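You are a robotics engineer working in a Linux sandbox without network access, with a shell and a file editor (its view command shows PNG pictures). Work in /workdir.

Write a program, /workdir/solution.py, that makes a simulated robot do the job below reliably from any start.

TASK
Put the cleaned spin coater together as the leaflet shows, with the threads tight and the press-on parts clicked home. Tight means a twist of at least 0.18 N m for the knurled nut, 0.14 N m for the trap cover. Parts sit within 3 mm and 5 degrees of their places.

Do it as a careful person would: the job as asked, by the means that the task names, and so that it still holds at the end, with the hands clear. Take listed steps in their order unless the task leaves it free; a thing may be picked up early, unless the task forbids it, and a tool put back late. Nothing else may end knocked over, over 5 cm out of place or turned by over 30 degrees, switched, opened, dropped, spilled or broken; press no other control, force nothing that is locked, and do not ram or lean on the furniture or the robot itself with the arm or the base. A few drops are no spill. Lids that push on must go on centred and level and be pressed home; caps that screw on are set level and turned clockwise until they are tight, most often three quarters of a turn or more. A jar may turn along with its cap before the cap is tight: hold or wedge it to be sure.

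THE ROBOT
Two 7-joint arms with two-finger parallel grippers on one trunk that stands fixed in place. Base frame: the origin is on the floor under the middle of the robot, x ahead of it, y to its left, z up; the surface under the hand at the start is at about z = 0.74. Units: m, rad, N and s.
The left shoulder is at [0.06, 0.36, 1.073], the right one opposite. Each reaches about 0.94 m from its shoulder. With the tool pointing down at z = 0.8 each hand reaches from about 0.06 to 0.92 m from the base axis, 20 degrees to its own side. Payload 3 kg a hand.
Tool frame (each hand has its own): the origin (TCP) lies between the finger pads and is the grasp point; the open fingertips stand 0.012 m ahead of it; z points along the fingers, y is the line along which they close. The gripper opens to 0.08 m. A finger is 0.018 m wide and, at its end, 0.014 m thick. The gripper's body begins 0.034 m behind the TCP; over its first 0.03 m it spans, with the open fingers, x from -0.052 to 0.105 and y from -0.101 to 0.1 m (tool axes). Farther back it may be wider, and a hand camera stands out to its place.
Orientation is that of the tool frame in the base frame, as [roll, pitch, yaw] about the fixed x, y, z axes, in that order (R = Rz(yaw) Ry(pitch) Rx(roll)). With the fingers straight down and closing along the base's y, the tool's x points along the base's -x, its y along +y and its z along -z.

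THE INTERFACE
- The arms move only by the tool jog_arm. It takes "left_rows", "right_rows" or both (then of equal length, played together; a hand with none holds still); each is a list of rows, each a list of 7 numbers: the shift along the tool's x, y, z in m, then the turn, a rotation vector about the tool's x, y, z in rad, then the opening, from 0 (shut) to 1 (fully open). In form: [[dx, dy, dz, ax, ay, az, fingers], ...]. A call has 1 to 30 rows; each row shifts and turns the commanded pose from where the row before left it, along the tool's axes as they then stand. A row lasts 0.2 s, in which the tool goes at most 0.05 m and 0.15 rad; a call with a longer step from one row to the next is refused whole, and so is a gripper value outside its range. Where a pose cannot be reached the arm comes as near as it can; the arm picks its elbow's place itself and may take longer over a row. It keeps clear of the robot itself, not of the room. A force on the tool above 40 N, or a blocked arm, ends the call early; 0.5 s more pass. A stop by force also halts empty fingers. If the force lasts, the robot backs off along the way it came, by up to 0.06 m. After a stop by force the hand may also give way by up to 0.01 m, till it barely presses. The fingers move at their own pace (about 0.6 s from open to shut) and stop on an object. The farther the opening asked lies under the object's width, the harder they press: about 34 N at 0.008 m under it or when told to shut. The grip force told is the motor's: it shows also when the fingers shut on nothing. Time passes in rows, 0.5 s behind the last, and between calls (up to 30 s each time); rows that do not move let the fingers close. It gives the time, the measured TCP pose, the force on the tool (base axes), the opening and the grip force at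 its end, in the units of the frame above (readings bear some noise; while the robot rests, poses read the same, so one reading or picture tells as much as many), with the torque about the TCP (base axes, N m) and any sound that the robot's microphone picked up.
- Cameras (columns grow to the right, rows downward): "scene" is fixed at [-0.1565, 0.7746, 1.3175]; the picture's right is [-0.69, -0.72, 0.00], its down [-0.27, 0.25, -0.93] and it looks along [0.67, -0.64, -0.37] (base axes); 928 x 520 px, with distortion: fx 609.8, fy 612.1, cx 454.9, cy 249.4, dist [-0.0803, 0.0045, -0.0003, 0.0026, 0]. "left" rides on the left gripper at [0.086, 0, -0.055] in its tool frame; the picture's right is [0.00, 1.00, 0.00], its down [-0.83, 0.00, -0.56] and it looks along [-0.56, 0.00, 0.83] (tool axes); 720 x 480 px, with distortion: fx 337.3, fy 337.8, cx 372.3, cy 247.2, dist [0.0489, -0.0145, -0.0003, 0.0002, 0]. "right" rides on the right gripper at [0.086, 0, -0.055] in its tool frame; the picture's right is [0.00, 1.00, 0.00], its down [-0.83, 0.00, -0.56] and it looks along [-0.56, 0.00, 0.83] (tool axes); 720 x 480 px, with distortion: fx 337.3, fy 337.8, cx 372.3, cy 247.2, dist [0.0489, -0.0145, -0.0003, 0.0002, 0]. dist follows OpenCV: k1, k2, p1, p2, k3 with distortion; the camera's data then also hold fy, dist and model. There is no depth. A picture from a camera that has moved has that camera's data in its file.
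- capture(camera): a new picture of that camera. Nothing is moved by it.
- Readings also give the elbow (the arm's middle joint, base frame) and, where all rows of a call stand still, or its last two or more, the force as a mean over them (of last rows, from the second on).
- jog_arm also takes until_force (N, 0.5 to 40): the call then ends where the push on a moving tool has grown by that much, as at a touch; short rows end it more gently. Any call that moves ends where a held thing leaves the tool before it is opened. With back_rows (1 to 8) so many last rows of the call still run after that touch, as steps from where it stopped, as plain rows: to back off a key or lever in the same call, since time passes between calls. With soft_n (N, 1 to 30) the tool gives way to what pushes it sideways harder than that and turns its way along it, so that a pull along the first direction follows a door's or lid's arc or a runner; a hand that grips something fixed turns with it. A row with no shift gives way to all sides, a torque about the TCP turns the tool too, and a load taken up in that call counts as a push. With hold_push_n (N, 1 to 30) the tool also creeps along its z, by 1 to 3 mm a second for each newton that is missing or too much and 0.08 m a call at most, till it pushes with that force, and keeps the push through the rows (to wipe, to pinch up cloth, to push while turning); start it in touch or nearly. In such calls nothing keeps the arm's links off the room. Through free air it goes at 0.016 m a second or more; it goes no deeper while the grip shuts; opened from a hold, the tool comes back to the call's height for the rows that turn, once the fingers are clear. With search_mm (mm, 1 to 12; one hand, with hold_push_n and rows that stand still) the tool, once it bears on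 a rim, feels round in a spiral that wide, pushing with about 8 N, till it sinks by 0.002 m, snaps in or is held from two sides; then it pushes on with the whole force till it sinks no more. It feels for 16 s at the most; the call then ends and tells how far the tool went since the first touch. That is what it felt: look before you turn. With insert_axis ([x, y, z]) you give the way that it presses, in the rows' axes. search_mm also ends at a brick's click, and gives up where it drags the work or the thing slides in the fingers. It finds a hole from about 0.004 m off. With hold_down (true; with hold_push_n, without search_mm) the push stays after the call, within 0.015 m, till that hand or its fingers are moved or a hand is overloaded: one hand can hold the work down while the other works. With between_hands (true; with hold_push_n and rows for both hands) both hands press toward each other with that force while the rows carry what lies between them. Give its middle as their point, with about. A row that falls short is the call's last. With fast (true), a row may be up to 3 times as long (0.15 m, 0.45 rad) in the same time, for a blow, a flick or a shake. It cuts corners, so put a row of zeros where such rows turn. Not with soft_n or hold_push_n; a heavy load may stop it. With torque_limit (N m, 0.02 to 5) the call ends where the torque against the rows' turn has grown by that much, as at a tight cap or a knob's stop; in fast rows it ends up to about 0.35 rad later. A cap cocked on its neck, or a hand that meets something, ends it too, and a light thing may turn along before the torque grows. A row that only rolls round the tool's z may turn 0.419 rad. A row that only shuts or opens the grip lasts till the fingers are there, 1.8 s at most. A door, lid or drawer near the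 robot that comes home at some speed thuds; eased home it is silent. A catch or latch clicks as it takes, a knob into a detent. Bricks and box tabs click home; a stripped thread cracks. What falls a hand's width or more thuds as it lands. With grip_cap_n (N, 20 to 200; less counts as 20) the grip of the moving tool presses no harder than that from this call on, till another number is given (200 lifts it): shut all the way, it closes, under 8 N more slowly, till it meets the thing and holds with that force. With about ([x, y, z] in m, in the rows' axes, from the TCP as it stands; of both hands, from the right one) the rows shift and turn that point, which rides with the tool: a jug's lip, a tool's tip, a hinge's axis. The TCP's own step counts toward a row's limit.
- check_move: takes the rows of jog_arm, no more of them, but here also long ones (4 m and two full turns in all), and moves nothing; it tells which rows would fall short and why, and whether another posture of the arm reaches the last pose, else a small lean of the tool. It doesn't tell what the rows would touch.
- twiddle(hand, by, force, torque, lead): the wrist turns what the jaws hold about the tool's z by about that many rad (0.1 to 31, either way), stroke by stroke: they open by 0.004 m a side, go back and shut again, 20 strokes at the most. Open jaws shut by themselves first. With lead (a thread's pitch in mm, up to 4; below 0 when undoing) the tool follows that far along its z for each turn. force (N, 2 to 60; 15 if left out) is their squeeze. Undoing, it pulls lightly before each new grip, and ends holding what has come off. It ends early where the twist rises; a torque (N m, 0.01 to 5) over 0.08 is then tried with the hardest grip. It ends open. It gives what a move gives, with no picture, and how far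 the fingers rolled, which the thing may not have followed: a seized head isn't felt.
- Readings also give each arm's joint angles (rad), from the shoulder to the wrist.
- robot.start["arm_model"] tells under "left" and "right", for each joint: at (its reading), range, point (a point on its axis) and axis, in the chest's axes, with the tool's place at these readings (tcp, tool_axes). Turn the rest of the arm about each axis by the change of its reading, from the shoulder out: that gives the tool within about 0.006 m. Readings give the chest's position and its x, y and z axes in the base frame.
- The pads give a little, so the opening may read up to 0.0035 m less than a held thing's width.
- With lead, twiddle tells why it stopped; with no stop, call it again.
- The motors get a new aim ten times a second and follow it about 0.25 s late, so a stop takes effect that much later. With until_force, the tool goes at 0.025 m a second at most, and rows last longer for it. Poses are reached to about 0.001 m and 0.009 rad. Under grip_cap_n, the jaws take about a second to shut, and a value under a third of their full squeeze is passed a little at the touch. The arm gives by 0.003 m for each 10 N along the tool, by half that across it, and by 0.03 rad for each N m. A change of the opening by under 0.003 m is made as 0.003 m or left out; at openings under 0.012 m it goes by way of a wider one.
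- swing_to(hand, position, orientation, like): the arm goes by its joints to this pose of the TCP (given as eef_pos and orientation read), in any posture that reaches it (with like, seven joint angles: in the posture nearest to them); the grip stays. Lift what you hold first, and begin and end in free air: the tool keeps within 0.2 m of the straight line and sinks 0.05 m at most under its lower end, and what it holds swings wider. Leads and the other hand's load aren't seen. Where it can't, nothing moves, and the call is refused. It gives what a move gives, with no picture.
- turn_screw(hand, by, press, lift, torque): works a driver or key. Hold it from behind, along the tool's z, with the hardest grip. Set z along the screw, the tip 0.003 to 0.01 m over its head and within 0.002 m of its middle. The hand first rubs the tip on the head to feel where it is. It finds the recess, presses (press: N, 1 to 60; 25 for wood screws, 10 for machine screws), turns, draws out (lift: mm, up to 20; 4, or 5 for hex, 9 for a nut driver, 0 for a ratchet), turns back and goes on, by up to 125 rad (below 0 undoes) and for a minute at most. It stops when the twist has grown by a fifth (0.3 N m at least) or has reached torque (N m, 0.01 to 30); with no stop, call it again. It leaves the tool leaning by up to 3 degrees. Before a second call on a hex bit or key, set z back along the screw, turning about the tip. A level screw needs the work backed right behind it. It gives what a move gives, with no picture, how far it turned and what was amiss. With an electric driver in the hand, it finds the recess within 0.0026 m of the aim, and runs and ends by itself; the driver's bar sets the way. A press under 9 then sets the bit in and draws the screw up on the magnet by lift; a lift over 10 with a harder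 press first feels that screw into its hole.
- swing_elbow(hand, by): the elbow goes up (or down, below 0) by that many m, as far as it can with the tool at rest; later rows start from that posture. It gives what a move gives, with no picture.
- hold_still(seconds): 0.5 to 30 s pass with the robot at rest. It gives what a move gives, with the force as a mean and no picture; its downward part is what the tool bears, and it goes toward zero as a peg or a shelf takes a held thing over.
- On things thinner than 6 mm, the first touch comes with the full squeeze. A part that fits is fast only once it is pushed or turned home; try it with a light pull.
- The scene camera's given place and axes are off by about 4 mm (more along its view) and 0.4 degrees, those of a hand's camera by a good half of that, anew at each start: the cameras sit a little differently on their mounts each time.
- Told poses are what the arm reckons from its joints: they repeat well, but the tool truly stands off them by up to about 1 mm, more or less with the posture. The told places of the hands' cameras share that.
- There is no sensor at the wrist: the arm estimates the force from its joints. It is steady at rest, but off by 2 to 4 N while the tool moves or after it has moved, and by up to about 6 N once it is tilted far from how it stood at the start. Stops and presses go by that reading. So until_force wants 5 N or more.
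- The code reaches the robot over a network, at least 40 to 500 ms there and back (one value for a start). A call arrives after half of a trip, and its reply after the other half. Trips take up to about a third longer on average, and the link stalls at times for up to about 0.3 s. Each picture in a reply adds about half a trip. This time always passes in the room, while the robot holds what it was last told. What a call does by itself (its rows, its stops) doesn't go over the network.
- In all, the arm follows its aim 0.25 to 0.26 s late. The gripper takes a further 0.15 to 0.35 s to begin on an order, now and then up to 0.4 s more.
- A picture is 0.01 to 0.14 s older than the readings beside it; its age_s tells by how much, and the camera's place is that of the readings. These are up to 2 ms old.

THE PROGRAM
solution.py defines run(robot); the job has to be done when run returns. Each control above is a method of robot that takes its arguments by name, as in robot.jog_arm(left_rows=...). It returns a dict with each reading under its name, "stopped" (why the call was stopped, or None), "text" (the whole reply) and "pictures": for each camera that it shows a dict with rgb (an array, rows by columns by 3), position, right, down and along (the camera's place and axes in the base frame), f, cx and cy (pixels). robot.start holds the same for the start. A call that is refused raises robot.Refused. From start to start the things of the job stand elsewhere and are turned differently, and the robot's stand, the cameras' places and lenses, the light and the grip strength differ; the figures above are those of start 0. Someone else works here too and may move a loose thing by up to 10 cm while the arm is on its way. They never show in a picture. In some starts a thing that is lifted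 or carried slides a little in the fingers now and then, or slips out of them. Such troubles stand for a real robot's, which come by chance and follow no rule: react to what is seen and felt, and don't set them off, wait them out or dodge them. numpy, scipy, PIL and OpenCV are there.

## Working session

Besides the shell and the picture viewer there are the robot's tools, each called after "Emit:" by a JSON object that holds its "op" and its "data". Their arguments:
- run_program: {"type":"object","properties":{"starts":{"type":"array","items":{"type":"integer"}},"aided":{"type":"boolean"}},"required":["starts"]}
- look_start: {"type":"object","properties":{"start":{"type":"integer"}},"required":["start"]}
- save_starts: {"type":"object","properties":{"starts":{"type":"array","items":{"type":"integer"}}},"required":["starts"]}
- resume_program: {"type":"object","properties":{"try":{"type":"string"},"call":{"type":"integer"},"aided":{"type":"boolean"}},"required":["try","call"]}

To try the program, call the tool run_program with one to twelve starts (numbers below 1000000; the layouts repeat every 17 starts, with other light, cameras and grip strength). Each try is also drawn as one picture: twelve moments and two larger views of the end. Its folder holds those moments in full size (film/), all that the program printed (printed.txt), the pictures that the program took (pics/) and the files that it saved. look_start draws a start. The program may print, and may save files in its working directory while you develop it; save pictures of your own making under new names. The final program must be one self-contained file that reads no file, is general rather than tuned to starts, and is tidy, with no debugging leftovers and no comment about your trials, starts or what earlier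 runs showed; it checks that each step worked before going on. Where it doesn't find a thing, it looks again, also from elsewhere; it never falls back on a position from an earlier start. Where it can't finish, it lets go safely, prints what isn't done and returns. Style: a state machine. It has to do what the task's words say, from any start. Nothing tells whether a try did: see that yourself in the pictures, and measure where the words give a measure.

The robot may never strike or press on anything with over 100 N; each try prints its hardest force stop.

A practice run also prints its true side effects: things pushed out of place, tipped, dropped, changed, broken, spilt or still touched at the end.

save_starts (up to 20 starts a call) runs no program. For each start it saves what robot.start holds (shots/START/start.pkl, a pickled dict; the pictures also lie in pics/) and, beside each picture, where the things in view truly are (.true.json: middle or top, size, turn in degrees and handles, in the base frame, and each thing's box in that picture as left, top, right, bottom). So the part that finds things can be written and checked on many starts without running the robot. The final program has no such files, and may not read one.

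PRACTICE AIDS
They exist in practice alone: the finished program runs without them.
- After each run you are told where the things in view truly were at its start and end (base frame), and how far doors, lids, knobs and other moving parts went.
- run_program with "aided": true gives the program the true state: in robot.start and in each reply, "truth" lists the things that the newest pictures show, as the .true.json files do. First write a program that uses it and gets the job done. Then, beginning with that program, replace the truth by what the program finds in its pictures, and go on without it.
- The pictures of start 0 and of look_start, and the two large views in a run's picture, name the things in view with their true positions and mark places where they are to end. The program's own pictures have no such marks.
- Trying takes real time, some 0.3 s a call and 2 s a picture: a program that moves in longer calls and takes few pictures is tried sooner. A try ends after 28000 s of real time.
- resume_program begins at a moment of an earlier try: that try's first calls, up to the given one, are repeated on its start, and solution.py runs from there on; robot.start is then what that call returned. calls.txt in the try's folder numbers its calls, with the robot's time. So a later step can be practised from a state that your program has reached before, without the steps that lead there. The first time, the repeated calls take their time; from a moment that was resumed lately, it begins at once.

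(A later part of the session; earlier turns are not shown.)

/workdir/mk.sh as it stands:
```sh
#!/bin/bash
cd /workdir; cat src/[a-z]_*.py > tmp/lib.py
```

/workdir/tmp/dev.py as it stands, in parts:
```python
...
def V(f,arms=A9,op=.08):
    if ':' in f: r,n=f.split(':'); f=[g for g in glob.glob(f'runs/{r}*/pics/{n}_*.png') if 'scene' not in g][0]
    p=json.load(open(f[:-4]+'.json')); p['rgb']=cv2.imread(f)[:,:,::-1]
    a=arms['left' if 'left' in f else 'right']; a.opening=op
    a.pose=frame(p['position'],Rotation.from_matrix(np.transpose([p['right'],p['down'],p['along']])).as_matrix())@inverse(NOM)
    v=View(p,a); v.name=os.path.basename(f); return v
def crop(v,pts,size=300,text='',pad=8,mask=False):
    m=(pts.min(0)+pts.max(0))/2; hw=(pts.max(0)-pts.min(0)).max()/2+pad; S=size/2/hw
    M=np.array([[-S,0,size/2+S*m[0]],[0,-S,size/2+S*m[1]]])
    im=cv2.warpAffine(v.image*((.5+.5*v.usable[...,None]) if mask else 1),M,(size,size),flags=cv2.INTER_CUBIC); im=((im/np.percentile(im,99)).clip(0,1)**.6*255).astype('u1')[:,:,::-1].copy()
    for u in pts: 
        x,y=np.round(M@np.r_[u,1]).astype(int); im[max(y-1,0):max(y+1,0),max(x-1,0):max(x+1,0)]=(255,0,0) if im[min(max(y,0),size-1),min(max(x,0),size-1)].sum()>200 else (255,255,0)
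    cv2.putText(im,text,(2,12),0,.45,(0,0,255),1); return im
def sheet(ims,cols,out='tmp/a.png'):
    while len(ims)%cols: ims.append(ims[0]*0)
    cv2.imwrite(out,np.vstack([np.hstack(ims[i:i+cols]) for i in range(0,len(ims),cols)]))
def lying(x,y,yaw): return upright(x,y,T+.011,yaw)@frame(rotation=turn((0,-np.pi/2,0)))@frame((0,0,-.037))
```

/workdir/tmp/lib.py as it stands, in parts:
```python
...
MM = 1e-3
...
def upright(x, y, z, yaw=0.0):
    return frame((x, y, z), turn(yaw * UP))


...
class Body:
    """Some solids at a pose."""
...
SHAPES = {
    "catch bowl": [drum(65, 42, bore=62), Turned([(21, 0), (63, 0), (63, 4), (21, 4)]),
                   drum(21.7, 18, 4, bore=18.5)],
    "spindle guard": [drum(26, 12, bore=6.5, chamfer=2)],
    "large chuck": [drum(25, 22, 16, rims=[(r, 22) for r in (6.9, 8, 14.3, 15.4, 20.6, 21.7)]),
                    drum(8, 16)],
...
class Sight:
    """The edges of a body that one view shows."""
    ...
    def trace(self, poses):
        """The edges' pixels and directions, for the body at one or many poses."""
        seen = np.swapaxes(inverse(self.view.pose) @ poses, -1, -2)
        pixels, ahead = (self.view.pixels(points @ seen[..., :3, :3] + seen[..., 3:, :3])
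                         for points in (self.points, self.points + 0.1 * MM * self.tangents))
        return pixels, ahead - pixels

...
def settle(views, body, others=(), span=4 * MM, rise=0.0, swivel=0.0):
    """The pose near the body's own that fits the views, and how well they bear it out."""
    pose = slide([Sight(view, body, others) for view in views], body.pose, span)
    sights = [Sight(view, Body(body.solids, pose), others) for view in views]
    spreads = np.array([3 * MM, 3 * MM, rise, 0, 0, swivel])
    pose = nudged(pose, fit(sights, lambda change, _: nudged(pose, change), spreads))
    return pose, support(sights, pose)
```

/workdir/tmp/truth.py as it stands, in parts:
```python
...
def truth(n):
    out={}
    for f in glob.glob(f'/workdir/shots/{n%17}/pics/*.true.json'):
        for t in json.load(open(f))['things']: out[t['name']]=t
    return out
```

```bash
cd /workdir && cat src/d_arm.py src/e_vision.py tmp/dev.py tmp/truth.py
```

```text
# --------------------------------------------------------------------------------------
# Arms
# --------------------------------------------------------------------------------------

FULL_OPENING = 0.08
DOWN = np.diag([-1.0, 1.0, -1.0])


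class Setback(Exception):
    """A step did not go as planned."""


def tool_axes(yaw, tilt=0.0):
    """Fingers down. At yaw 0 the camera is toward the robot; a tilt raises the camera."""
    return turn(yaw * UP) @ turn((0, tilt, 0)) @ DOWN


def lean_and_yaw(axes):
    """Splits the tool's axes into a lean from straight down and a roll about the fingers."""
    lean = turn_onto(-UP, axes[:, 2])
    return turn_vector(lean), heading(lean.T @ axes @ DOWN)


def slab(xs, ys, zs, spacing=6):
    sides = [np.linspace(low, high, int(abs(high - low) / spacing) + 2 if high != low else 1)
             for low, high in (xs, ys, zs)]
    return np.stack(np.meshgrid(*sides), -1).reshape(-1, 3) * MM


PALM = np.vstack([
    slab((-20, 20), (-102, 102), (-34, -34)), slab((-22, 22), (-102, 102), (-70, -70), 11),
    slab((-52, -30), (-15, 15), (-40, -40)), slab((78, 107), (-13, 13), (-44, -44)),
    slab((20, 107), (-10, 10), (-68, -68)), slab((-22, 22), (-102, 102), (-105, -105), 11),
    *(circle(r * MM, z * MM * UP)[0] for r, z in ((32, -95), (44, -110), (44, -125), (70, -135),
                                                  (90, -140), (90, -200)))])


def hand_points(opening):
    """Points on the hand's surface in the tool frame."""
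    half = opening / 2 / MM
    finger = np.vstack([slab((-wide, wide), (half, half + thick), (z, z), 4) for z, wide, thick
                        in ((12, 9, 14), (2, 9, 16), (-10, 10, 20), (-22, 10, 27))])
    return np.vstack([PALM, finger, finger * (1, -1, 1)])


class Linkage:
    """An arm's joints, to tell beforehand which poses it reaches."""

    MARGINS = (0.2, 0.15, 0.2, 0.1, 0.2, 0.12, 0.25)

    def __init__(self, model, chest):
        self.rest = np.array(model["at"])
        self.low, self.high = np.array(model["range"]).T + np.outer((1, -1), self.MARGINS)
        self.pivots = carry(chest, model["point"])
        self.axes = unit(np.array(model["axis"]) @ chest[:3, :3].T)
        self.tool = chest @ frame(model["tcp"], np.transpose(model["tool_axes"]))

    def forward(self, joints):
        """Tool position and axes, and the joints' pivots and axes, for rows of angles."""
        spin, shift = np.tile(np.eye(3), (len(joints), 1, 1)), np.zeros((len(joints), 3))
        pivots, axes = [], []
        for pivot, axis, angle in zip(self.pivots, self.axes, (joints - self.rest).T):
            pivots.append(spin @ pivot + shift)
            axes.append(spin @ axis)
            spin = spin @ Rotation.from_rotvec(angle[:, None] * axis).as_matrix()
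            shift = pivots[-1] - spin @ pivot
        return (spin @ self.tool[:3, 3] + shift, spin @ self.tool[:3, :3],
                np.stack(pivots, 1), np.stack(axes, 1))

    def solve(self, poses, seeds):
        """Joint angles near the seeds, and whether they reach the poses well inside the stops."""
        joints = np.clip(seeds, self.low, self.high)
        for _ in range(40):
            position, spin, pivots, axes = self.forward(joints)
            error = np.c_[poses[:, :3, 3] - position,
                          0.3 * turn_vector(poses[:, :3, :3] @ spin.transpose(0, 2, 1))]
            slope = np.concatenate([np.cross(axes, position[:, None] - pivots), 0.3 * axes], 2)
            normal = slope.transpose(0, 2, 1) @ slope + 4e-4 * np.eye(6)
            step = (slope @ np.linalg.solve(normal, error[..., None]))[..., 0]
            step /= np.maximum(1, np.abs(step).max(1, keepdims=True) / 0.3)
            joints = np.clip(joints + step, self.low, self.high)
        return joints, np.linalg.norm(error, axis=1) < 0.5 * MM


class Arm:
    """One arm with its gripper."""

    STEP, TURN = 0.045, 0.14

    def __init__(self, robot, hand):
        self.robot, self.hand = robot, hand
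        self.side = 1 if hand == "left" else -1
        self.reading = robot.start
        chest = frame(robot.start["chest position"], np.transpose(robot.start["chest axes"]))
        self.linkage = Linkage(robot.start["arm_model"][hand], chest)
        self.asked = FULL_OPENING
        self.mount = np.eye(4)

    def told(self, name):
        return np.array(self.reading[f"{self.hand}_{name}"], float)

    @property
    def pose(self):
        axes = Rotation.from_euler("xyz", self.told("orientation")).as_matrix()
        return frame(self.told("eef_pos"), axes)

    @property
    def opening(self):
        return float(self.told("opening"))

    def postures(self, poses):
        """Elbow-up joint angles for the poses, and whether each is in reach."""
        seeds = []
        for pose in poses:
            x, y, _ = pose[:3, 3] - self.linkage.pivots[0]
            bearing = self.side * np.arctan2(y, x)
            roll = self.side * lean_and_yaw(pose[:3, :3])[1] - bearing
            seeds.append((-bearing, 0.3, 0, 1.9, 0, 1.3, wrap(roll + np.pi / 4) - np.pi / 4))
        return self.linkage.solve(np.array(poses), np.array(seeds))

    def rows(self, poses, step=STEP, swing=TURN):
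        rows, here = [], self.pose
        for goal in poses:
            change = inverse(here) @ goal
            shift, spin = change[:3, 3], turn_vector(change[:3, :3])
            count = int(max(np.linalg.norm(shift) / step, np.linalg.norm(spin) / swing)) + 1
            rows += [[*(shift @ turn(spin * i / count) / count), *(spin / count)]
                     for i in range(count)]
            here = goal
        return rows

    def play(self, rows, **options):
        """Runs the rows; tells why they were stopped, if they were."""
        rows = [[*map(float, row), self.asked / FULL_OPENING] for row in rows]
        for first in range(0, len(rows), 30):
            self.reading = self.robot.jog_arm(**{f"{self.hand}_rows": rows[first:first + 30]},
                                              **options)
            if self.reading["stopped"]:
                break
        return self.reading["stopped"]

    def move(self, *poses, step=STEP, **options):
        return self.play(self.rows(poses, step), **options)

    def wait(self, rows, **options):
        return self.play(np.zeros((rows, 6)), **options)

    def set_opening(self, width, **options):
        self.asked = float(np.clip(width, 0, FULL_OPENING))
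        self.wait(1, **options)


# --------------------------------------------------------------------------------------
# Pictures, and models held against their edges
# --------------------------------------------------------------------------------------

def sample(image, pixels):
    """The image's values at any array of pixel positions."""
    flat = np.asarray(pixels, np.float32).reshape(-1, 2)
    rows = np.pad(flat, ((0, -len(flat) % 512 + 512), (0, 0))).reshape(-1, 512, 2)
    values = cv2.remap(image, rows, None, cv2.INTER_LINEAR)
    return values.reshape(-1, *image.shape[2:])[:len(flat)].reshape(pixels.shape[:-1] + image.shape[2:])


def edge_field(image, floor):
    """Per pixel the direction of the edge as (cos, sin) of twice its angle, up to 1 long."""
    across, down = (cv2.Sobel(image, -1, *order, scale=1 / 8) for order in ((1, 0), (0, 1)))
    xx, yy, xy = (cv2.transform(a * b, np.ones((1, 3)))
                  for a, b in ((across, across), (down, down), (across, down)))
    strength = np.sqrt(xx + yy) + 1e-6
    return np.dstack([yy - xx, -2 * xy]) / (strength * (strength + floor))[..., None]


def doubled(directions):
    x, y = np.moveaxis(unit(directions), -1, 0)
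    return np.stack([x * x - y * y, 2 * x * y], -1)


def finger_hulls(opening):
    """Corners of convex pieces that cover the fingers, in the tool frame."""
    half = opening / 2 / MM
    levels = [[(x, half + y, z) for x in (-wide, wide) for y in span] for z, wide, span
              in ((12.5, 9.5, (-0.3, 14.5)), (-6.5, 9.5, (-0.3, 18)), (-36, 12, (4, 40)))]
    return [np.array(low + high) * (1, side, 1) * MM
            for low, high in zip(levels, levels[1:]) for side in (-1, 1)]


class View:
    """A picture from a hand's camera, freed of distortion."""

    def __init__(self, picture, arm):
        self.arm = arm
        self.lens = np.array([[picture["f"], 0, picture["cx"]],
                              [0, picture.get("fy", picture["f"]), picture["cy"]], [0, 0, 1]])
        axes = np.transpose([picture["right"], picture["down"], picture["along"]])
        self.told = frame(picture["position"], Rotation.from_matrix(axes).as_matrix())
        self.tool = arm.pose
        rgb = np.asarray(picture["rgb"], np.float32)
        self.size = rgb.shape[1::-1]
        source, _ = cv2.initUndistortRectifyMap(self.lens, np.array(picture.get("dist", np.zeros(5))),
                                                None, self.lens, self.size, cv2.CV_32FC2)
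        self.image = cv2.GaussianBlur(cv2.remap(rgb, source, None, cv2.INTER_CUBIC), (0, 0), 0.6)
        self.grain = 3 + 2 * np.median(np.linalg.norm(np.diff(self.image, axis=1), axis=2))
        usable = ((source > 0) & (source < np.array(self.size) - 1)).all(2).astype(np.uint8)
        for hull in finger_hulls(arm.opening):
            corners = self.project(carry(self.tool, hull))
            cv2.fillConvexPoly(usable, cv2.convexHull(np.rint(corners).astype(np.int32)), 0)
        self.usable = cv2.erode(usable, np.ones((5, 5)), borderValue=0).astype(np.float32)
        self.field = edge_field(self.image, self.grain) * self.usable[..., None]

    @property
    def pose(self):
        return self.told @ self.arm.mount

    @property
    def eye(self):
        return self.pose[:3, 3]

    def pixels(self, seen):
        """Pixel positions of points given in the camera's frame."""
        return seen @ self.lens[:2].T / np.maximum(seen[..., 2:], 5 * MM)

    def project(self, points):
        return self.pixels(carry(inverse(self.pose), points))

    def shows(self, points, others=()):
        """Which of the points lie in the picture with nothing in front of them."""
        shown = sample(self.usable, self.project(points)) > 0.99
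        for body in others:
            shown[shown] = ~body.hides(points[shown], self.eye)
        return shown


class Sight:
    """The edges of a body that one view shows."""

    def __init__(self, view, body, others=()):
        self.view, self.body = view, body
        points, tangents = body.edges(view.eye)
        shown = view.shows(carry(body.pose, points), [body, *others])
        self.points, self.tangents = points[shown], tangents[shown]

    def trace(self, poses):
        """The edges' pixels and directions, for the body at one or many poses."""
        seen = np.swapaxes(inverse(self.view.pose) @ poses, -1, -2)
        pixels, ahead = (self.view.pixels(points @ seen[..., :3, :3] + seen[..., 3:, :3])
                         for points in (self.points, self.points + 0.1 * MM * self.tangents))
        return pixels, ahead - pixels

    def agreement(self, poses, blur=0.0):
        """How much of the edges the picture bears out, summed over their points."""
        field = cv2.GaussianBlur(self.view.field, (0, 0), blur) if blur else self.view.field
        sums = []
        for some in np.array_split(poses, len(poses) // 500 + 1):
            pixels, directions = self.trace(some)
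            sums.append(np.maximum((sample(field, pixels) * doubled(directions)).sum(-1), -0.1).sum(-1))
        return np.concatenate(sums)

    def matches(self, pose, reach):
        """For each point the picture's edge nearby: its pixel, its normal and a weight."""
        pixels, directions = self.trace(pose)
        normals = unit(directions)[:, ::-1] * (1, -1)
        steps = np.arange(-reach - 0.75, reach + 0.76, 0.25)
        strip = sample(self.view.image, pixels[:, None] + steps[:, None] * normals[:, None])
        slope = np.linalg.norm(strip[:, 4:] - strip[:, :-4], axis=2)
        before, here, after = slope[:, :-2], slope[:, 1:-1], slope[:, 2:]
        offsets = steps[3:-3] + 0.125 * (after - before) / np.maximum(2 * here - before - after, 1e-3)
        merit = here / (here + self.view.grain) * ((here >= before) & (here > after))
        best = np.arange(len(pixels)), (merit * np.exp(-0.5 * (steps[3:-3] / reach) ** 2)).argmax(1)
        found = pixels + np.clip(offsets[best], -reach, reach)[:, None] * normals
        aligned = (sample(self.view.field, found) * doubled(directions)).sum(1)
        return found, normals, np.maximum(aligned, 0) * (merit[best] > 0)


def support(sights, pose):
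    """The share of a body's visible edges that the pictures bear out."""
    count = sum(len(sight.points) for sight in sights)
    return sum(sight.agreement(pose[None])[0] for sight in sights) / max(count, 30)


def fit(sights, place, spreads, reaches=(3, 1.5, 1.2)):
    """Adjusts some values until the edges lie on those in the pictures.

    place(values, sight) is the pose of the sight's body; `spreads` tells how far each
    value may be expected to lie from zero.
    """
    scaled = np.zeros(len(spreads))
    for reach in reaches:
        matches = [sight.matches(place(scaled * spreads, sight), reach) for sight in sights]
        trust = np.concatenate([weight for _, _, weight in matches])

        def misses(trial):
            return np.concatenate([((sight.trace(place(trial * spreads, sight))[0] - found) * normals).sum(1)
                                   for sight, (found, normals, _) in zip(sights, matches)])

        miss = misses(scaled)
        slope = np.transpose([(misses(scaled + 0.01 * row) - miss) / 0.01 for row in np.eye(len(scaled))])
        step = np.zeros_like(scaled)
        for _ in range(8):
            weighted = slope.T * trust / (1 + ((miss + slope @ step) / (0.35 * reach)) ** 2)
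            step = -np.linalg.solve(weighted @ slope + 2 * np.eye(len(step)), weighted @ miss + 2 * scaled)
        scaled = scaled + step
    return scaled * spreads


def nudged(pose, change):
    """The pose shifted along, and turned on the spot about, the parent frame's axes."""
    return frame(pose[:3, 3] + change[:3], turn(change[3:]) @ pose[:3, :3])


def slide(sights, pose, span, blur=0.8, steps=17):
    """The level shift of the pose, within `span`, that the pictures bear out best."""
    shifts = np.linspace(-span, span, steps)
    poses = np.tile(pose, (steps * steps, 1, 1))
    poses[:, :2, 3] += list(itertools.product(shifts, shifts))
    return poses[sum(sight.agreement(poses, blur) for sight in sights).argmax()]


def settle(views, body, others=(), span=4 * MM, rise=0.0, swivel=0.0):
    """The pose near the body's own that fits the views, and how well they bear it out."""
    pose = slide([Sight(view, body, others) for view in views], body.pose, span)
    sights = [Sight(view, Body(body.solids, pose), others) for view in views]
    spreads = np.array([3 * MM, 3 * MM, rise, 0, 0, swivel])
    pose = nudged(pose, fit(sights, lambda change, _: nudged(pose, change), spreads))
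    return pose, support(sights, pose)
from lib import *
import lib,json,glob,os,time,pickle
from truth import truth
np.set_printoptions(suppress=True,precision=2,linewidth=170)
T=.74
_ax=np.array([[0,1,0],[-.827,0,-.562],[-.562,0,.827]]).T
NOM=frame((.086,0,-.055),Rotation.from_matrix(_ax).as_matrix())
class FA:
    def __init__(s,x=np.zeros(6)): s.mount=frame(x[:3],turn(x[3:])); s.opening=.08
A9={'left':FA(np.array([-0.12,0.11,-3.53,1.72,1.06,-4.5])/1000),'right':FA(np.array([-0.76,2.07,-2.22,-3.33,2.04,-0.17])/1000)}
def V(f,arms=A9,op=.08):
    if ':' in f: r,n=f.split(':'); f=[g for g in glob.glob(f'runs/{r}*/pics/{n}_*.png') if 'scene' not in g][0]
    p=json.load(open(f[:-4]+'.json')); p['rgb']=cv2.imread(f)[:,:,::-1]
    a=arms['left' if 'left' in f else 'right']; a.opening=op
    a.pose=frame(p['position'],Rotation.from_matrix(np.transpose([p['right'],p['down'],p['along']])).as_matrix())@inverse(NOM)
    v=View(p,a); v.name=os.path.basename(f); return v
def crop(v,pts,size=300,text='',pad=8,mask=False):
    m=(pts.min(0)+pts.max(0))/2; hw=(pts.max(0)-pts.min(0)).max()/2+pad; S=size/2/hw
    M=np.array([[-S,0,size/2+S*m[0]],[0,-S,size/2+S*m[1]]])
    im=cv2.warpAffine(v.image*((.5+.5*v.usable[...,None]) if mask else 1),M,(size,size),flags=cv2.INTER_CUBIC); im=((im/np.percentile(im,99)).clip(0,1)**.6*255).astype('u1')[:,:,::-1].copy()
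    for u in pts: 
        x,y=np.round(M@np.r_[u,1]).astype(int); im[max(y-1,0):max(y+1,0),max(x-1,0):max(x+1,0)]=(255,0,0) if im[min(max(y,0),size-1),min(max(x,0),size-1)].sum()>200 else (255,255,0)
    cv2.putText(im,text,(2,12),0,.45,(0,0,255),1); return im
def sheet(ims,cols,out='tmp/a.png'):
    while len(ims)%cols: ims.append(ims[0]*0)
    cv2.imwrite(out,np.vstack([np.hstack(ims[i:i+cols]) for i in range(0,len(ims),cols)]))
def lying(x,y,yaw): return upright(x,y,T+.011,yaw)@frame(rotation=turn((0,-np.pi/2,0)))@frame((0,0,-.037))
import json,glob
def truth(n):
    out={}
    for f in glob.glob(f'/workdir/shots/{n%17}/pics/*.true.json'):
        for t in json.load(open(f))['things']: out[t['name']]=t
    return out
```

```bash
cd /workdir && cat tmp/exp1.py && cat build.sh && cat solution.py | tail -60 && python3 -c "
import sys; sys.path.insert(0,'tmp')
from truth import truth
import json
t=truth(9)
for k,v in t.items(): print(k,json.dumps(v)[:260])
"
```

```text
np.set_printoptions(suppress=True,precision=2,linewidth=170)
T=.74
def cyl(r,h,at=(0,0),h0=0): return Turned([(0,h0),(r,h0),(r,h),(0,h)],at=at)
BASE=[Block((-140,-90,0),(140,90,62)),cyl(18,82,(-58,0)),cyl(6,108,(-58,0)),cyl(12.7,112,(47,0)),cyl(7,203,(47,0)),cyl(4,75,(47,60)),cyl(4,75,(47,-60)),cyl(23.5,75,(109,-12)),cyl(15.5,72,(110,58)),cyl(3,86,(110,58)),cyl(3,77,(110,-66))]
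# name: xy, shape, grasp h, open, place xy, start-descent foot h, min foot h
P={'bowl':((.555,.381),[Turned([(18.5,0),(65,0),(65,42),(62,42),(62,4),(21.7,4),(21.7,18),(18.5,18)])],19,60,(-58,0),90,55),
'guard':((.3777,.1925),[cyl(26,12)],14,66,(-58,0),112,70),
'large':((.4806,-.1727),[cyl(25,22)],22,64,(-58,0),112,80),
'adapter':((.688,-.367),[cyl(29,10)],13.5,70,(-58,0),130,95),
'ring':((.7815,.3485),[Turned([(58,0),(67,0),(67,9),(45.5,25),(45.5,38.5),(42,38.5),(42,20)])],39.5,24,(-58,0),125,90),
'lid':((.594,.547),[cyl(47,9.5),cyl(15,27)],24,46,(-58,0),148,120),
'knob':((.7507,.1157),[cyl(11.6,18)],16,38,(110,-66),82,55),
'jar':((.531,-.0695),[cyl(20,36),cyl(14,50)],32,54,(109,-12),82,55),
'bronze':((.376,-.32),[cyl(9,24)],20,34,(110,58),92,60),
'cap':((.583,-.134),[cyl(18,12),cyl(3,18)],13.5,50,(109,-12),120,95),
'cover':((.5725,-.323),[cyl(18.5,42)],38,52,(110,58),100,55),
'small':((.506,-.351),[cyl(7.5,22)],20,32,(47,-60),82,55),
'medium':((.4255,.0227),[cyl(16,22)],22,46,(47,60),82,55),
'sleeve':((.449,-.076),[cyl(12.5,58)],50,40,(47,0),208,105),
'nut':((.626,-.189),[cyl(13.3,16)],14,42,(47,0),208,175),
'filter':((.774,-.287),[cyl(15,35),cyl(7,44)],34,44,(-58,0),195,150),
'head':((.678,-.046),[cyl(14.5,14.5),cyl(3,22)],13.5,44,(-58,0),285,240)}
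class X:
    def __init__(s,robot):
        s.r=robot; s.A={h:Arm(robot,h) for h in('left','right')}
        a=np.radians(-87.2); s.base=upright(0,0,T,a); s.base[:2,3]=np.array([.5762,.2016])+.058*s.base[:2,0]
        s.B={n:Body(v[1],upright(*v[0],T)) for n,v in P.items()}; s.B['base']=Body(BASE,s.base)
        s.B['leaf']=Body([Block((0,-210,0),(4,210,300),lean=np.radians(30))],upright(.828,-.143,T))
        s.B['stand']=Body([Block((-20,-50,0),(20,50,25))],upright(.76,-.16,T))
        s.B['arm']=Body([Block((-67,-14,0),(67,14,16))],upright(.422,.325,T,np.radians(62)))
    def log(s,a,tag):
        r=a.reading; print('%s t=%.0f h=%.1f xy=%s F=%s M=%s open=%.1f gf=%.0f stop=%s'%(tag,r['clock'],(a.pose[2,3]-T)*1e3,(carry(inverse(s.base),a.pose[:3,3])*1e3)[:2],a.told('ft_force'),a.told('torque'),a.opening*1e3,a.told('gripper_force'),str(r['stopped'])[:100]),{k:v for k,v in r.items() if k not in s.r.start and 'pict' not in k and 'mean' not in k and 'allow' not in k and 'stopped in' not in k and 'so far' not in k})
    def best(s,a,name,xy,z,op,off=0,pref=0):
        ys=np.radians(np.arange(0,360,10)); C=[frame((*xy,z),tool_axes(y))@frame((0,off,0)) for y in ys]
        q,ok=a.postures(C); H=hand_points(op); O=[b for n,b in s.B.items() if n!=name]
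        c=np.array([min(clearance(carry(p,H),O),.015)-(pref(p) if pref else 0) for p in C])-.001*abs(q[:,6]+.3)-1*~ok
        i=c.argmax(); return C[i],q[i],c[i]
    def travel(s,a,goal,q=None,z=1.06):
        here=a.pose; A=shifted(here,(z-here[2,3])*UP); B=shifted(goal,(z-goal[2,3])*UP)
        qa=a.linkage.solve(A[None],a.told('joint angles')[None])[0][0]; qb=a.postures([B])[0][0] if q is None else a.linkage.solve(B[None],q[None])[0][0]
        n=int(max(abs(qb-qa).max()/.12,np.linalg.norm(A[:3,3]-B[:3,3])/.04))+1
        p,R,_,_=a.linkage.forward(np.linspace(qa,qb,n+1)[1:-1]) if n>1 else ([],[],0,0)
        st=a.move(A,*[frame((x[0],x[1],z),r) for x,r in zip(p,R)],B,goal)
        if st: s.log(a,'TRAVEL STOP')
    def settle(s,a,goal,v=False):
        e=inverse(goal)@a.pose; d=e[:3,3]*1e3; r=turn_vector(e[:3,:3])*1e3
        if v: print('   err',d,r)
    def park(s,a): s.travel(a,frame((.34,a.side*.58,1.08),DOWN),z=1.08)
    def use(s,h):
        o=s.A['left' if h=='right' else 'right']
        if np.linalg.norm(o.pose[:2,3]-(.34,o.side*.58))>.03: s.park(o)
        return s.A[h]
    def pick(s,h,name,v=False):
        a=s.use(h); xy,_,gh,op,*_=P[name]; off=.04375*(name=='ring')
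        g,q,c=s.best(a,name,s.B[name].pose[:2,3],T+gh*MM,op*MM,off); print('==',name,h,'pick clearance',round(c*1e3,1),'q',q)
        a.asked=op*MM; s.travel(a,shifted(g,.04*UP),q); s.settle(a,shifted(g,.04*UP),v); s.r.capture(camera=h)
        s.tr(a,shifted(g,.015*UP),until_force=10); s.settle(a,shifted(g,.015*UP),v); s.tr(a,g,until_force=10); s.settle(a,g,v); a.set_opening(0); s.log(a,'grip'); s.r.capture(camera=h)
        a.move(shifted(g,.05*UP),step=.02); return a
    def hover(s,a,name,d=(0,0),v=False,pref=0):
        _,_,gh,op,at,h1,h0=P[name]; off=.04375*(name=='ring'); s.xy=carry(s.base,np.r_[np.add(at,d),0]*MM)[:2]
        g,q,c=s.best(a,name,s.xy,T+(h0+7+gh)*MM,a.opening+.008,off,pref); print('place clearance',round(c*1e3,1),'q',q)
        s.top=shifted(g,(h1-h0-7)*MM*UP); s.low=shifted(g,-7*MM*UP)
        s.travel(a,shifted(s.top,.03*UP),q,z=max(1.06,s.top[2,3]+.04)); s.settle(a,shifted(s.top,.03*UP),v); s.r.capture(camera=a.hand); s.tr(a,shifted(s.top,.015*UP)); s.settle(a,shifted(s.top,.015*UP),v); s.tr(a,s.top); s.settle(a,s.top,v); s.log(a,'top')
    def lower(s,a,name):
        s.tr(a,s.low,until_force=7,step=.004); s.log(a,'touch foot=%.1f'%((a.pose[2,3]-T)*1e3-P[name][2]))
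    def push(s,a,name,n,**kw):
        a.wait(10,hold_push_n=n,**kw); s.log(a,'push%d foot=%.1f'%(n,(a.pose[2,3]-T)*1e3-P[name][2]))
    def release(s,a,name):
        a.set_opening(a.opening+.010); s.log(a,'open foot=%.1f'%((a.pose[2,3]-T)*1e3-P[name][2]))
        s.B[name].pose=upright(*s.xy,a.pose[2,3]-P[name][2]*MM); a.move(shifted(a.pose,.04*UP),step=.02); s.r.capture(camera=a.hand)
    def simple(s,h,name,v=False,n=25):
        a=s.pick(h,name,v); s.hover(a,name,v=v); s.lower(a,name); s.push(a,name,10); s.push(a,name,n); s.release(a,name)
    def placed(s,**k):
        for n,h in k.items(): s.B[n].pose=upright(*carry(s.base,np.r_[P[n][4],0]*MM)[:2],T+h*MM)
    def tr(s,a,goal,**k): return a.move(frame(goal[:3,3],a.pose[:3,:3]),**k)
#!/bin/bash
# usage: build.sh out file...
out=$1; shift; cat "$@" > $out
        return s.A[h]
    def pick(s,h,name,v=False):
        a=s.use(h); xy,_,gh,op,*_=P[name]; off=.04375*(name=='ring')
        g,q,c=s.best(a,name,s.B[name].pose[:2,3],T+gh*MM,op*MM,off); print('==',name,h,'pick clearance',round(c*1e3,1),'q',q)
        a.asked=op*MM; s.travel(a,shifted(g,.04*UP),q); s.settle(a,shifted(g,.04*UP),v); s.r.capture(camera=h)
        s.tr(a,shifted(g,.015*UP),until_force=10); s.settle(a,shifted(g,.015*UP),v); s.tr(a,g,until_force=10); s.settle(a,g,v); a.set_opening(0); s.log(a,'grip'); s.r.capture(camera=h)
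        a.move(shifted(g,.05*UP),step=.02); return a
    def hover(s,a,name,d=(0,0),v=False,pref=0):
        _,_,gh,op,at,h1,h0=P[name]; off=.04375*(name=='ring'); s.xy=carry(s.base,np.r_[np.add(at,d),0]*MM)[:2]
        g,q,c=s.best(a,name,s.xy,T+(h0+7+gh)*MM,a.opening+.008,off,pref); print('place clearance',round(c*1e3,1),'q',q)
        s.top=shifted(g,(h1-h0-7)*MM*UP); s.low=shifted(g,-7*MM*UP)
        s.travel(a,shifted(s.top,.03*UP),q,z=max(1.06,s.top[2,3]+.04)); s.settle(a,shifted(s.top,.03*UP),v); s.r.capture(camera=a.hand); s.tr(a,shifted(s.top,.015*UP)); s.settle(a,shifted(s.top,.015*UP),v); s.tr(a,s.top); s.settle(a,s.top,v); s.log(a,'top')
    def lower(s,a,name):
        s.tr(a,s.low,until_force=7,step=.004); s.log(a,'touch foot=%.1f'%((a.pose[2,3]-T)*1e3-P[name][2]))
    def push(s,a,name,n,**kw):
        a.wait(10,hold_push_n=n,**kw); s.log(a,'push%d foot=%.1f'%(n,(a.pose[2,3]-T)*1e3-P[name][2]))
    def release(s,a,name):
        a.set_opening(a.opening+.010); s.log(a,'open foot=%.1f'%((a.pose[2,3]-T)*1e3-P[name][2]))
        s.B[name].pose=upright(*s.xy,a.pose[2,3]-P[name][2]*MM); a.move(shifted(a.pose,.04*UP),step=.02); s.r.capture(camera=a.hand)
    def simple(s,h,name,v=False,n=25):
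        a=s.pick(h,name,v); s.hover(a,name,v=v); s.lower(a,name); s.push(a,name,10); s.push(a,name,n); s.release(a,name)
    def placed(s,**k):
        for n,h in k.items(): s.B[n].pose=upright(*carry(s.base,np.r_[P[n][4],0]*MM)[:2],T+h*MM)
    def tr(s,a,goal,**k): return a.move(frame(goal[:3,3],a.pose[:3,:3]),**k)
def run(robot):
    x=X(robot); x.placed(bowl=62,guard=75.3,large=95.6,adapter=114.5,ring=97.8,lid=131,knob=64.5,jar=62.8,bronze=71,cap=104.5,cover=63,small=63,medium=63,sleeve=113)
    a=x.use('left'); a.asked=.045; p=upright(.422,.325,T,np.radians(62)); g=p@frame((.045,0,.014),DOWN); x.travel(a,shifted(g,.04*UP)); robot.capture(camera='left'); x.tr(a,g,until_force=10); a.set_opening(0); x.log(a,'grip arm'); robot.capture(camera='left')
    if a.opening<.02: return
    a.move(shifted(g,.05*UP),step=.02); g=x.base@frame((-.0055+.045,0,.208+.014),DOWN); x.travel(a,shifted(g,.03*UP)); robot.capture(camera='left'); x.tr(a,shifted(g,.015*UP)); x.settle(a,shifted(g,.015*UP),1); x.tr(a,g); x.settle(a,g,1)
    x.tr(a,shifted(g,-.042*UP),until_force=7,step=.004); x.log(a,'arm touch')
    if a.pose[2,3]>T+.188: a.wait(10,hold_push_n=12,search_mm=5); x.log(a,'search')
    a.wait(10,hold_push_n=12); x.log(a,'arm push'); a.set_opening(.04); a.move(shifted(a.pose,.04*UP)); robot.capture(camera='left')
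    x.B['arm'].pose=x.base@frame((-.0055,0,.171))
    a=x.pick('right','nut'); x.hover(a,'nut'); x.lower(a,'nut'); x.push(a,'nut',10,search_mm=4)
    done=0
    for k in range(14):
        room=a.reading["right joints allow a turn about the tool's z of"]; here=a.pose
        if k: a.set_opening(.036); n=int((-room[1]-.5)/.41); a.play([[0,0,0,0,0,-.41]]*n); x.tr(a,frame((*x.xy,here[2,3]))); a.set_opening(0)
        room=a.reading["right joints allow a turn about the tool's z of"]; n=min(int((room[0]-.5)/.4),int((35.5-done)/.4)); done+=n*.4
        st=a.play([[0,0,0,0,0,.4]]*n,torque_limit=.5); x.log(a,'stroke %.2f'%(n*.4))
        if st or done>35: break
    a.set_opening(.036); room=a.reading["right joints allow a turn about the tool's z of"]; n=int((-room[1]-.5)/.41); a.play([[0,0,0,0,0,-.41]]*n); x.tr(a,frame((*x.xy,T+.201))); a.set_opening(0)
    out=[]
    for k in range(40):
        a.play([[0,0,0,0,0,.1]]); out.append(a.told('torque')[2])
        if a.reading.get('heard'): print(k,a.reading['heard'])
        if out[-1]>.6: break
    print(np.array(out))
    a.set_opening(.04); x.log(a,'open'); a.move(shifted(a.pose,.04*UP)); robot.capture(camera='right'); x.B['nut'].pose=x.base@frame((.047,0,.187))
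    a=x.pick('right','filter'); x.hover(a,'filter'); x.lower(a,'filter'); x.push(a,'filter',10); x.push(a,'filter',25); x.release(a,'filter')
    # syringe: tip toward +y
    a.asked=.036; g=frame((.669,-.209-.008,T+.0135),tool_axes(np.radians(87))); x.travel(a,shifted(g,.04*UP)); robot.capture(camera='right'); x.tr(a,g,until_force=10); a.set_opening(0); x.log(a,'grip syr'); robot.capture(camera='right')
    a.move(shifted(g,.05*UP),step=.02)
    sp=carry(x.base,(-.058,0,0)); R=tool_axes(np.radians(120-180),np.pi/2); g=frame((*sp[:2],T+.255),R); g=shifted(g,-.0025*R[:,2])
    print(a.postures([g])); x.travel(a,shifted(g,.03*UP),z=1.08); x.log(a,'horizontal'); print(a.told('joint angles')); x.settle(a,shifted(g,.03*UP),1); robot.capture(camera='right'); robot.capture(camera='scene')
    x.tr(a,g); x.settle(a,g,1); robot.capture(camera='right')
    x.tr(a,shifted(g,-.025*UP),until_force=7,step=.003); x.log(a,'syr touch'); robot.capture(camera='right')
    a.wait(10,hold_push_n=22,search_mm=4,insert_axis=[-1,0,0]); x.log(a,'syr search'); x.tr(a,shifted(a.pose,-.008*UP),until_force=25,step=.002); x.log(a,'syr press'); robot.capture(camera='right')
    a.set_opening(.04); a.move(a.pose@frame((0,0,-.05))); robot.capture(camera='right'); x.travel(a,frame((.55,-.1,1.1),DOWN),z=1.12); print(a.told('joint angles'))
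    a=x.pick('right','head'); x.hover(a,'head'); x.lower(a,'head'); x.push(a,'head',8); x.push(a,'head',25); x.release(a,'head'); x.park(a)
coater base {"name": "coater base", "centre": [0.578, 0.143, 0.842], "size": [0.28, 0.18, 0.204], "yaw": -87.0, "tilt": 0, "foot_top_z": [0.74, 0.943], "box": [139, 133, 462, 342]}
catch bowl {"name": "catch bowl", "centre": [0.555, 0.381, 0.761], "size": [0.13, 0.13, 0.042], "yaw": -90.0, "tilt": 0, "foot_top_z": [0.74, 0.782], "box": [474, 140, 622, 269]}
spindle guard {"name": "spindle guard", "centre": [0.377, 0.192, 0.746], "size": [0.052, 0.052, 0.012], "yaw": -5.0, "tilt": 0, "foot_top_z": [0.74, 0.752], "box": [329, 0, 394, 39]}
fragment adapter {"name": "fragment adapter", "centre": [0.688, -0.367, 0.745], "size": [0.058, 0.058, 0.01], "yaw": -125.0, "tilt": 0, "foot_top_z": [0.74, 0.75]}
splash ring {"name": "splash ring", "centre": [0.781, 0.348, 0.759], "size": [0.134, 0.134, 0.039], "yaw": -104.0, "tilt": 0, "foot_top_z": [0.74, 0.779], "box": [426, 307, 520, 380]}
coater lid {"name": "coater lid", "centre": [0.594, 0.547, 0.753], "size": [0.094, 0.089, 0.027], "yaw": -77.0, "tilt": 0, "foot_top_z": [0.74, 0.767], "box": [628, 194, 726, 267]}
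post sleeve {"name": "post sleeve", "centre": [0.449, -0.076, 0.769], "size": [0.025, 0.024, 0.058], "yaw": -3.0, "tilt": 0, "foot_top_z": [0.74, 0.798], "box": [-2, 75, 87, 123]}
dispense arm {"name": "dispense arm", "centre": [0.422, 0.325, 0.748], "size": [0.133, 0.028, 0.016], "yaw": 62.0, "tilt": 0, "foot_top_z": [0.74, 0.756], "box": [441, -1, 589, 120]}
syringe filter {"name": "syringe filter", "centre": [0.774, -0.287, 0.762], "size": [0.03, 0.03, 0.044], "yaw": -78.0, "tilt": 0, "foot_top_z": [0.74, 0.784], "box": [-1, 333, 35, 363]}
bronze element {"name": "bronze element", "centre": [0.376, -0.32, 0.752], "size": [0.018, 0.017, 0.024], "yaw": 34.0, "tilt": 0, "foot_top_z": [0.74, 0.764]}
waste jar {"name": "waste jar", "centre": [0.531, -0.07, 0.765], "size": [0.04, 0.04, 0.05], "yaw": -52.0, "tilt": 0, "foot_top_z": [0.74, 0.79], "box": [66, 158, 137, 210]}
medium chuck {"name": "medium chuck", "centre": [0.425, 0.022, 0.751], "size": [0.032, 0.032, 0.022], "yaw": -135.0, "tilt": 0, "foot_top_z": [0.74, 0.762], "box": [137, 44, 183, 89]}
small chuck {"name": "small chuck", "centre": [0.506, -0.351, 0.751], "size": [0.015, 0.015, 0.022], "yaw": -126.0, "tilt": 0, "foot_top_z": [0.74, 0.762]}
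large chuck {"name": "large chuck", "centre": [0.481, -0.173, 0.751], "size": [0.05, 0.05, 0.022], "yaw": 30.0, "tilt": 0, "foot_top_z": [0.74, 0.762], "box": [-2, 132, 3, 153]}
knurled nut {"name": "knurled nut", "centre": [0.626, -0.189, 0.748], "size": [0.027, 0.026, 0.016], "yaw": -175.0, "tilt": 0, "foot_top_z": [0.74, 0.756], "box": [25, 244, 57, 266]}
resist syringe {"name": "resist syringe", "centre": [0.669, -0.209, 0.751], "size": [0.022, 0.022, 0.074], "yaw": 87.0, "tilt": 90, "foot_top_z": [0.74, 0.762], "box": [4, 274, 77, 293]}
```

View /workdir/start0/pics/000_scene.png

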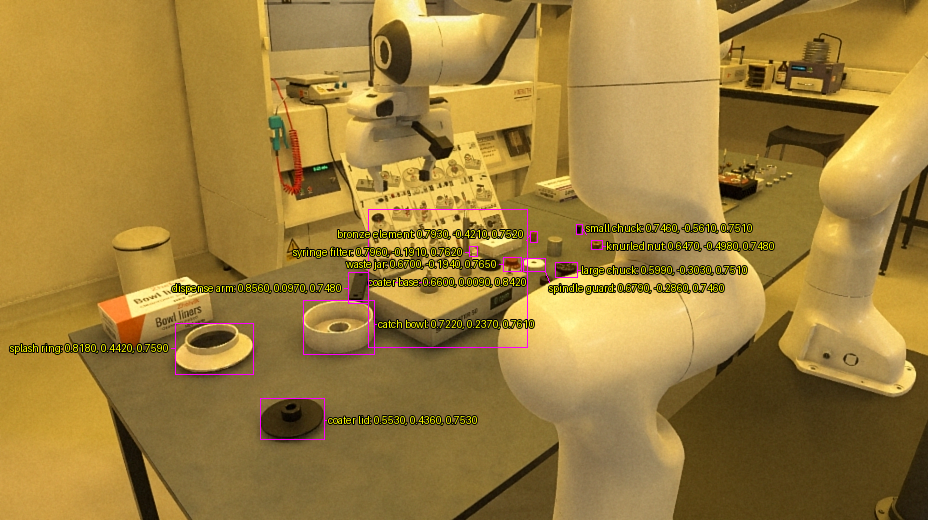

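```bash
cd /workdir && ./mk.sh && cat > tmp/o1.py <<'EOF'
from dev import *
import sys
PRE={'catch bowl':('008:008',(.555,.381),60),'spindle guard':('008:046',(.3777,.1925),66),'large chuck':('008:084',(.4806,-.1727),64),'fragment adapter':('008:123',(.688,-.367),70),
'splash ring':('008:161',(.7815,.3485),24),'lid':('008:196',(.594,.547),46),'speed knob':('008:230',(.7507,.1157),38),'waste jar':('008:264',(.531,-.0695),54),'bronze element':('008:296',(.376,-.32),34),
'vent cap':('008:329',(.583,-.134),50),'trap cover':('010:361',(.5725,-.323),52),'small chuck':('010:405',(.506,-.351),32),'medium chuck':('010:424',(.4255,.0227),46),'post sleeve':('010:441',(.449,-.076),40),
'dispense arm':('013:493',(.422,.325),45),'knurled nut':('013:512',(.626,-.189),42),'syringe filter':('013:609',(.774,-.287),44),'resist syringe':('013:627',(.669,-.209),36),'syringe head':('013:648',(.678,-.046),44)}
def pose0(n):
    x,y=PRE[n][1]
    return lying(x,y,np.radians(87)) if n=='resist syringe' else upright(x,y,T,np.radians(62)*(n=='dispense arm'))
if __name__=='__main__':
    a,b=int(sys.argv[1]),int(sys.argv[2]); ims=[]
    for n in list(PRE)[a:b]:
        f,xy,op=PRE[n]; v=V(f,op=op*MM); t=time.time()
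        p,s=settle([v],Body(SHAPES[n],pose0(n)),swivel=.03*(n=='dispense arm')); dt=time.time()-t
        S=Sight(v,Body(SHAPES[n],p)); px=S.trace(p)[0]
        print(n,(p[:3,3]-pose0(n)[:3,3])*1e3,'support %.2f'%s,len(px),'%.2fs'%dt,'grain %.1f'%v.grain)
        ims.append(crop(v,px,460,n))
    sheet(ims,3)
EOF
python3 tmp/o1.py 0 19 && python3 tmp/o1.py 0 6 >/dev/null
```

```text
catch bowl [0.51 0.41 0.  ] support 0.74 443 0.02s grain 4.5
spindle guard [ 0.07 -0.02  0.  ] support 0.85 272 0.01s grain 4.3
large chuck [ 0.8  -0.11  0.  ] support 0.86 489 0.02s grain 4.3
fragment adapter [-0.3  0.8  0. ] support 0.64 212 0.01s grain 4.4
splash ring [0.03 0.47 0.  ] support 0.73 314 0.02s grain 4.3
lid [0.51 0.59 0.  ] support 0.61 281 0.02s grain 4.2
speed knob [0.43 0.3  0.  ] support 0.74 91 0.01s grain 4.2
waste jar [-0.2  -0.44  0.  ] support 0.65 274 0.02s grain 4.4
bronze element [0.09 0.85 0.  ] support 0.74 101 0.01s grain 4.3
vent cap [-0.16  0.15  0.  ] support 0.73 150 0.01s grain 4.6
trap cover [-0.46  0.03  0.  ] support 0.65 161 0.01s grain 4.4
small chuck [-0.27  0.25  0.  ] support 0.85 138 0.01s grain 4.3
medium chuck [0.   0.25 0.  ] support 0.81 333 0.02s grain 4.2
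post sleeve [0.55 0.21 0.  ] support 0.79 178 0.01s grain 4.3
dispense arm [0.24 0.4  0.  ] support 0.82 129 0.01s grain 4.2
knurled nut [-0.    0.43  0.  ] support 0.60 117 0.01s grain 4.4
syringe filter [0.33 0.56 0.  ] support 0.70 175 0.01s grain 4.5
resist syringe [-0.1  -0.09  0.  ] support 0.54 235 0.01s grain 4.4
syringe head [-0.57 -0.42  0.  ] support 0.74 138 0.01s grain 4.4
```

View /workdir/tmp/a.png

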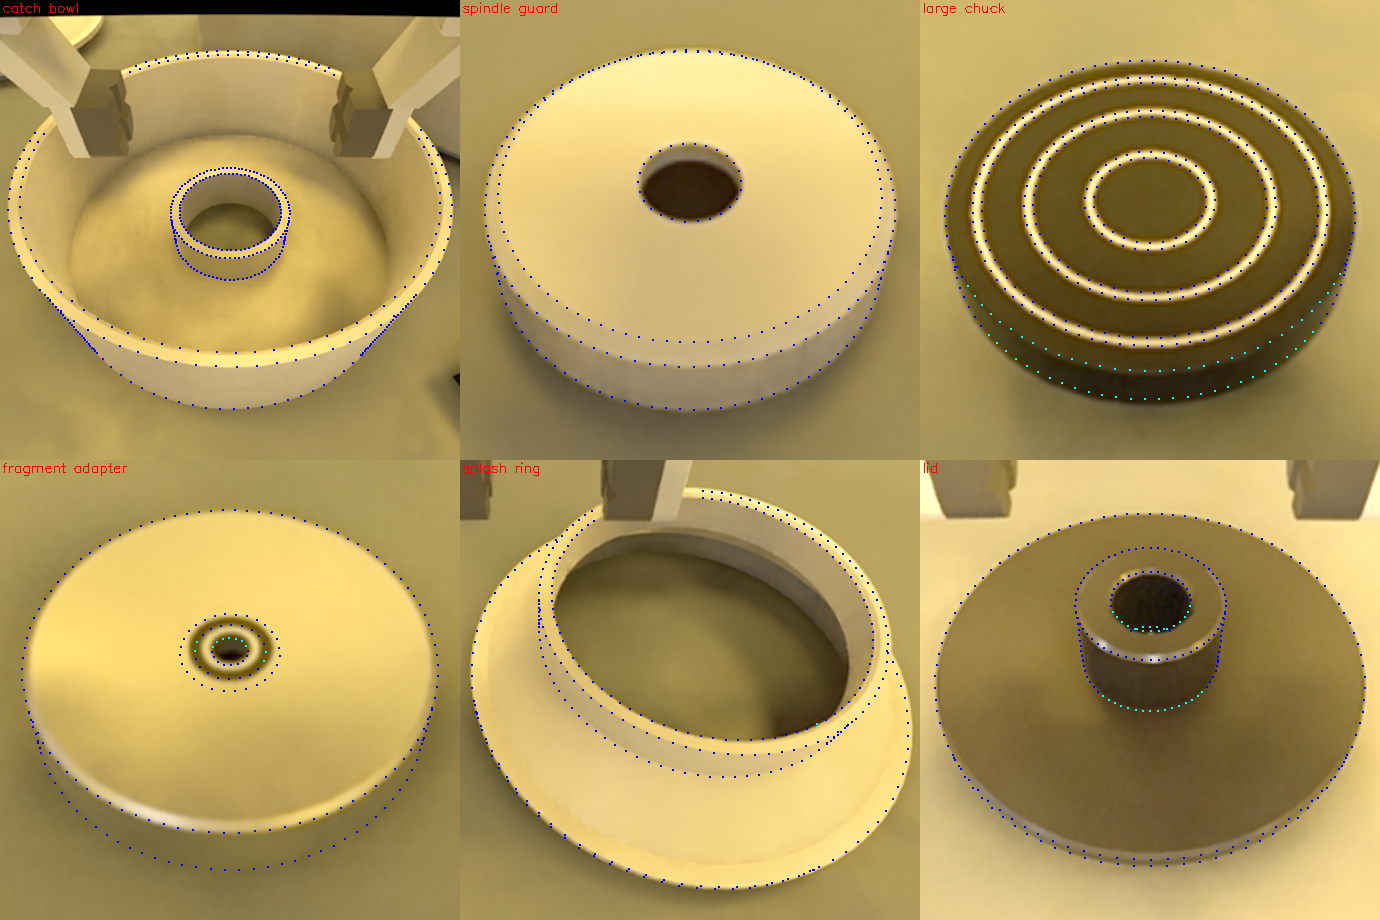

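```bash
cd /workdir && sed -i 's/ims.append(crop(v,px,460,n))/ims.append(crop(v,px,int(sys.argv[3]),n))/; s/sheet(ims,3)/sheet(ims,int(sys.argv[4]))/' tmp/o1.py && python3 tmp/o1.py 6 19 330 5 >/dev/null
```

```text
(no output)
```

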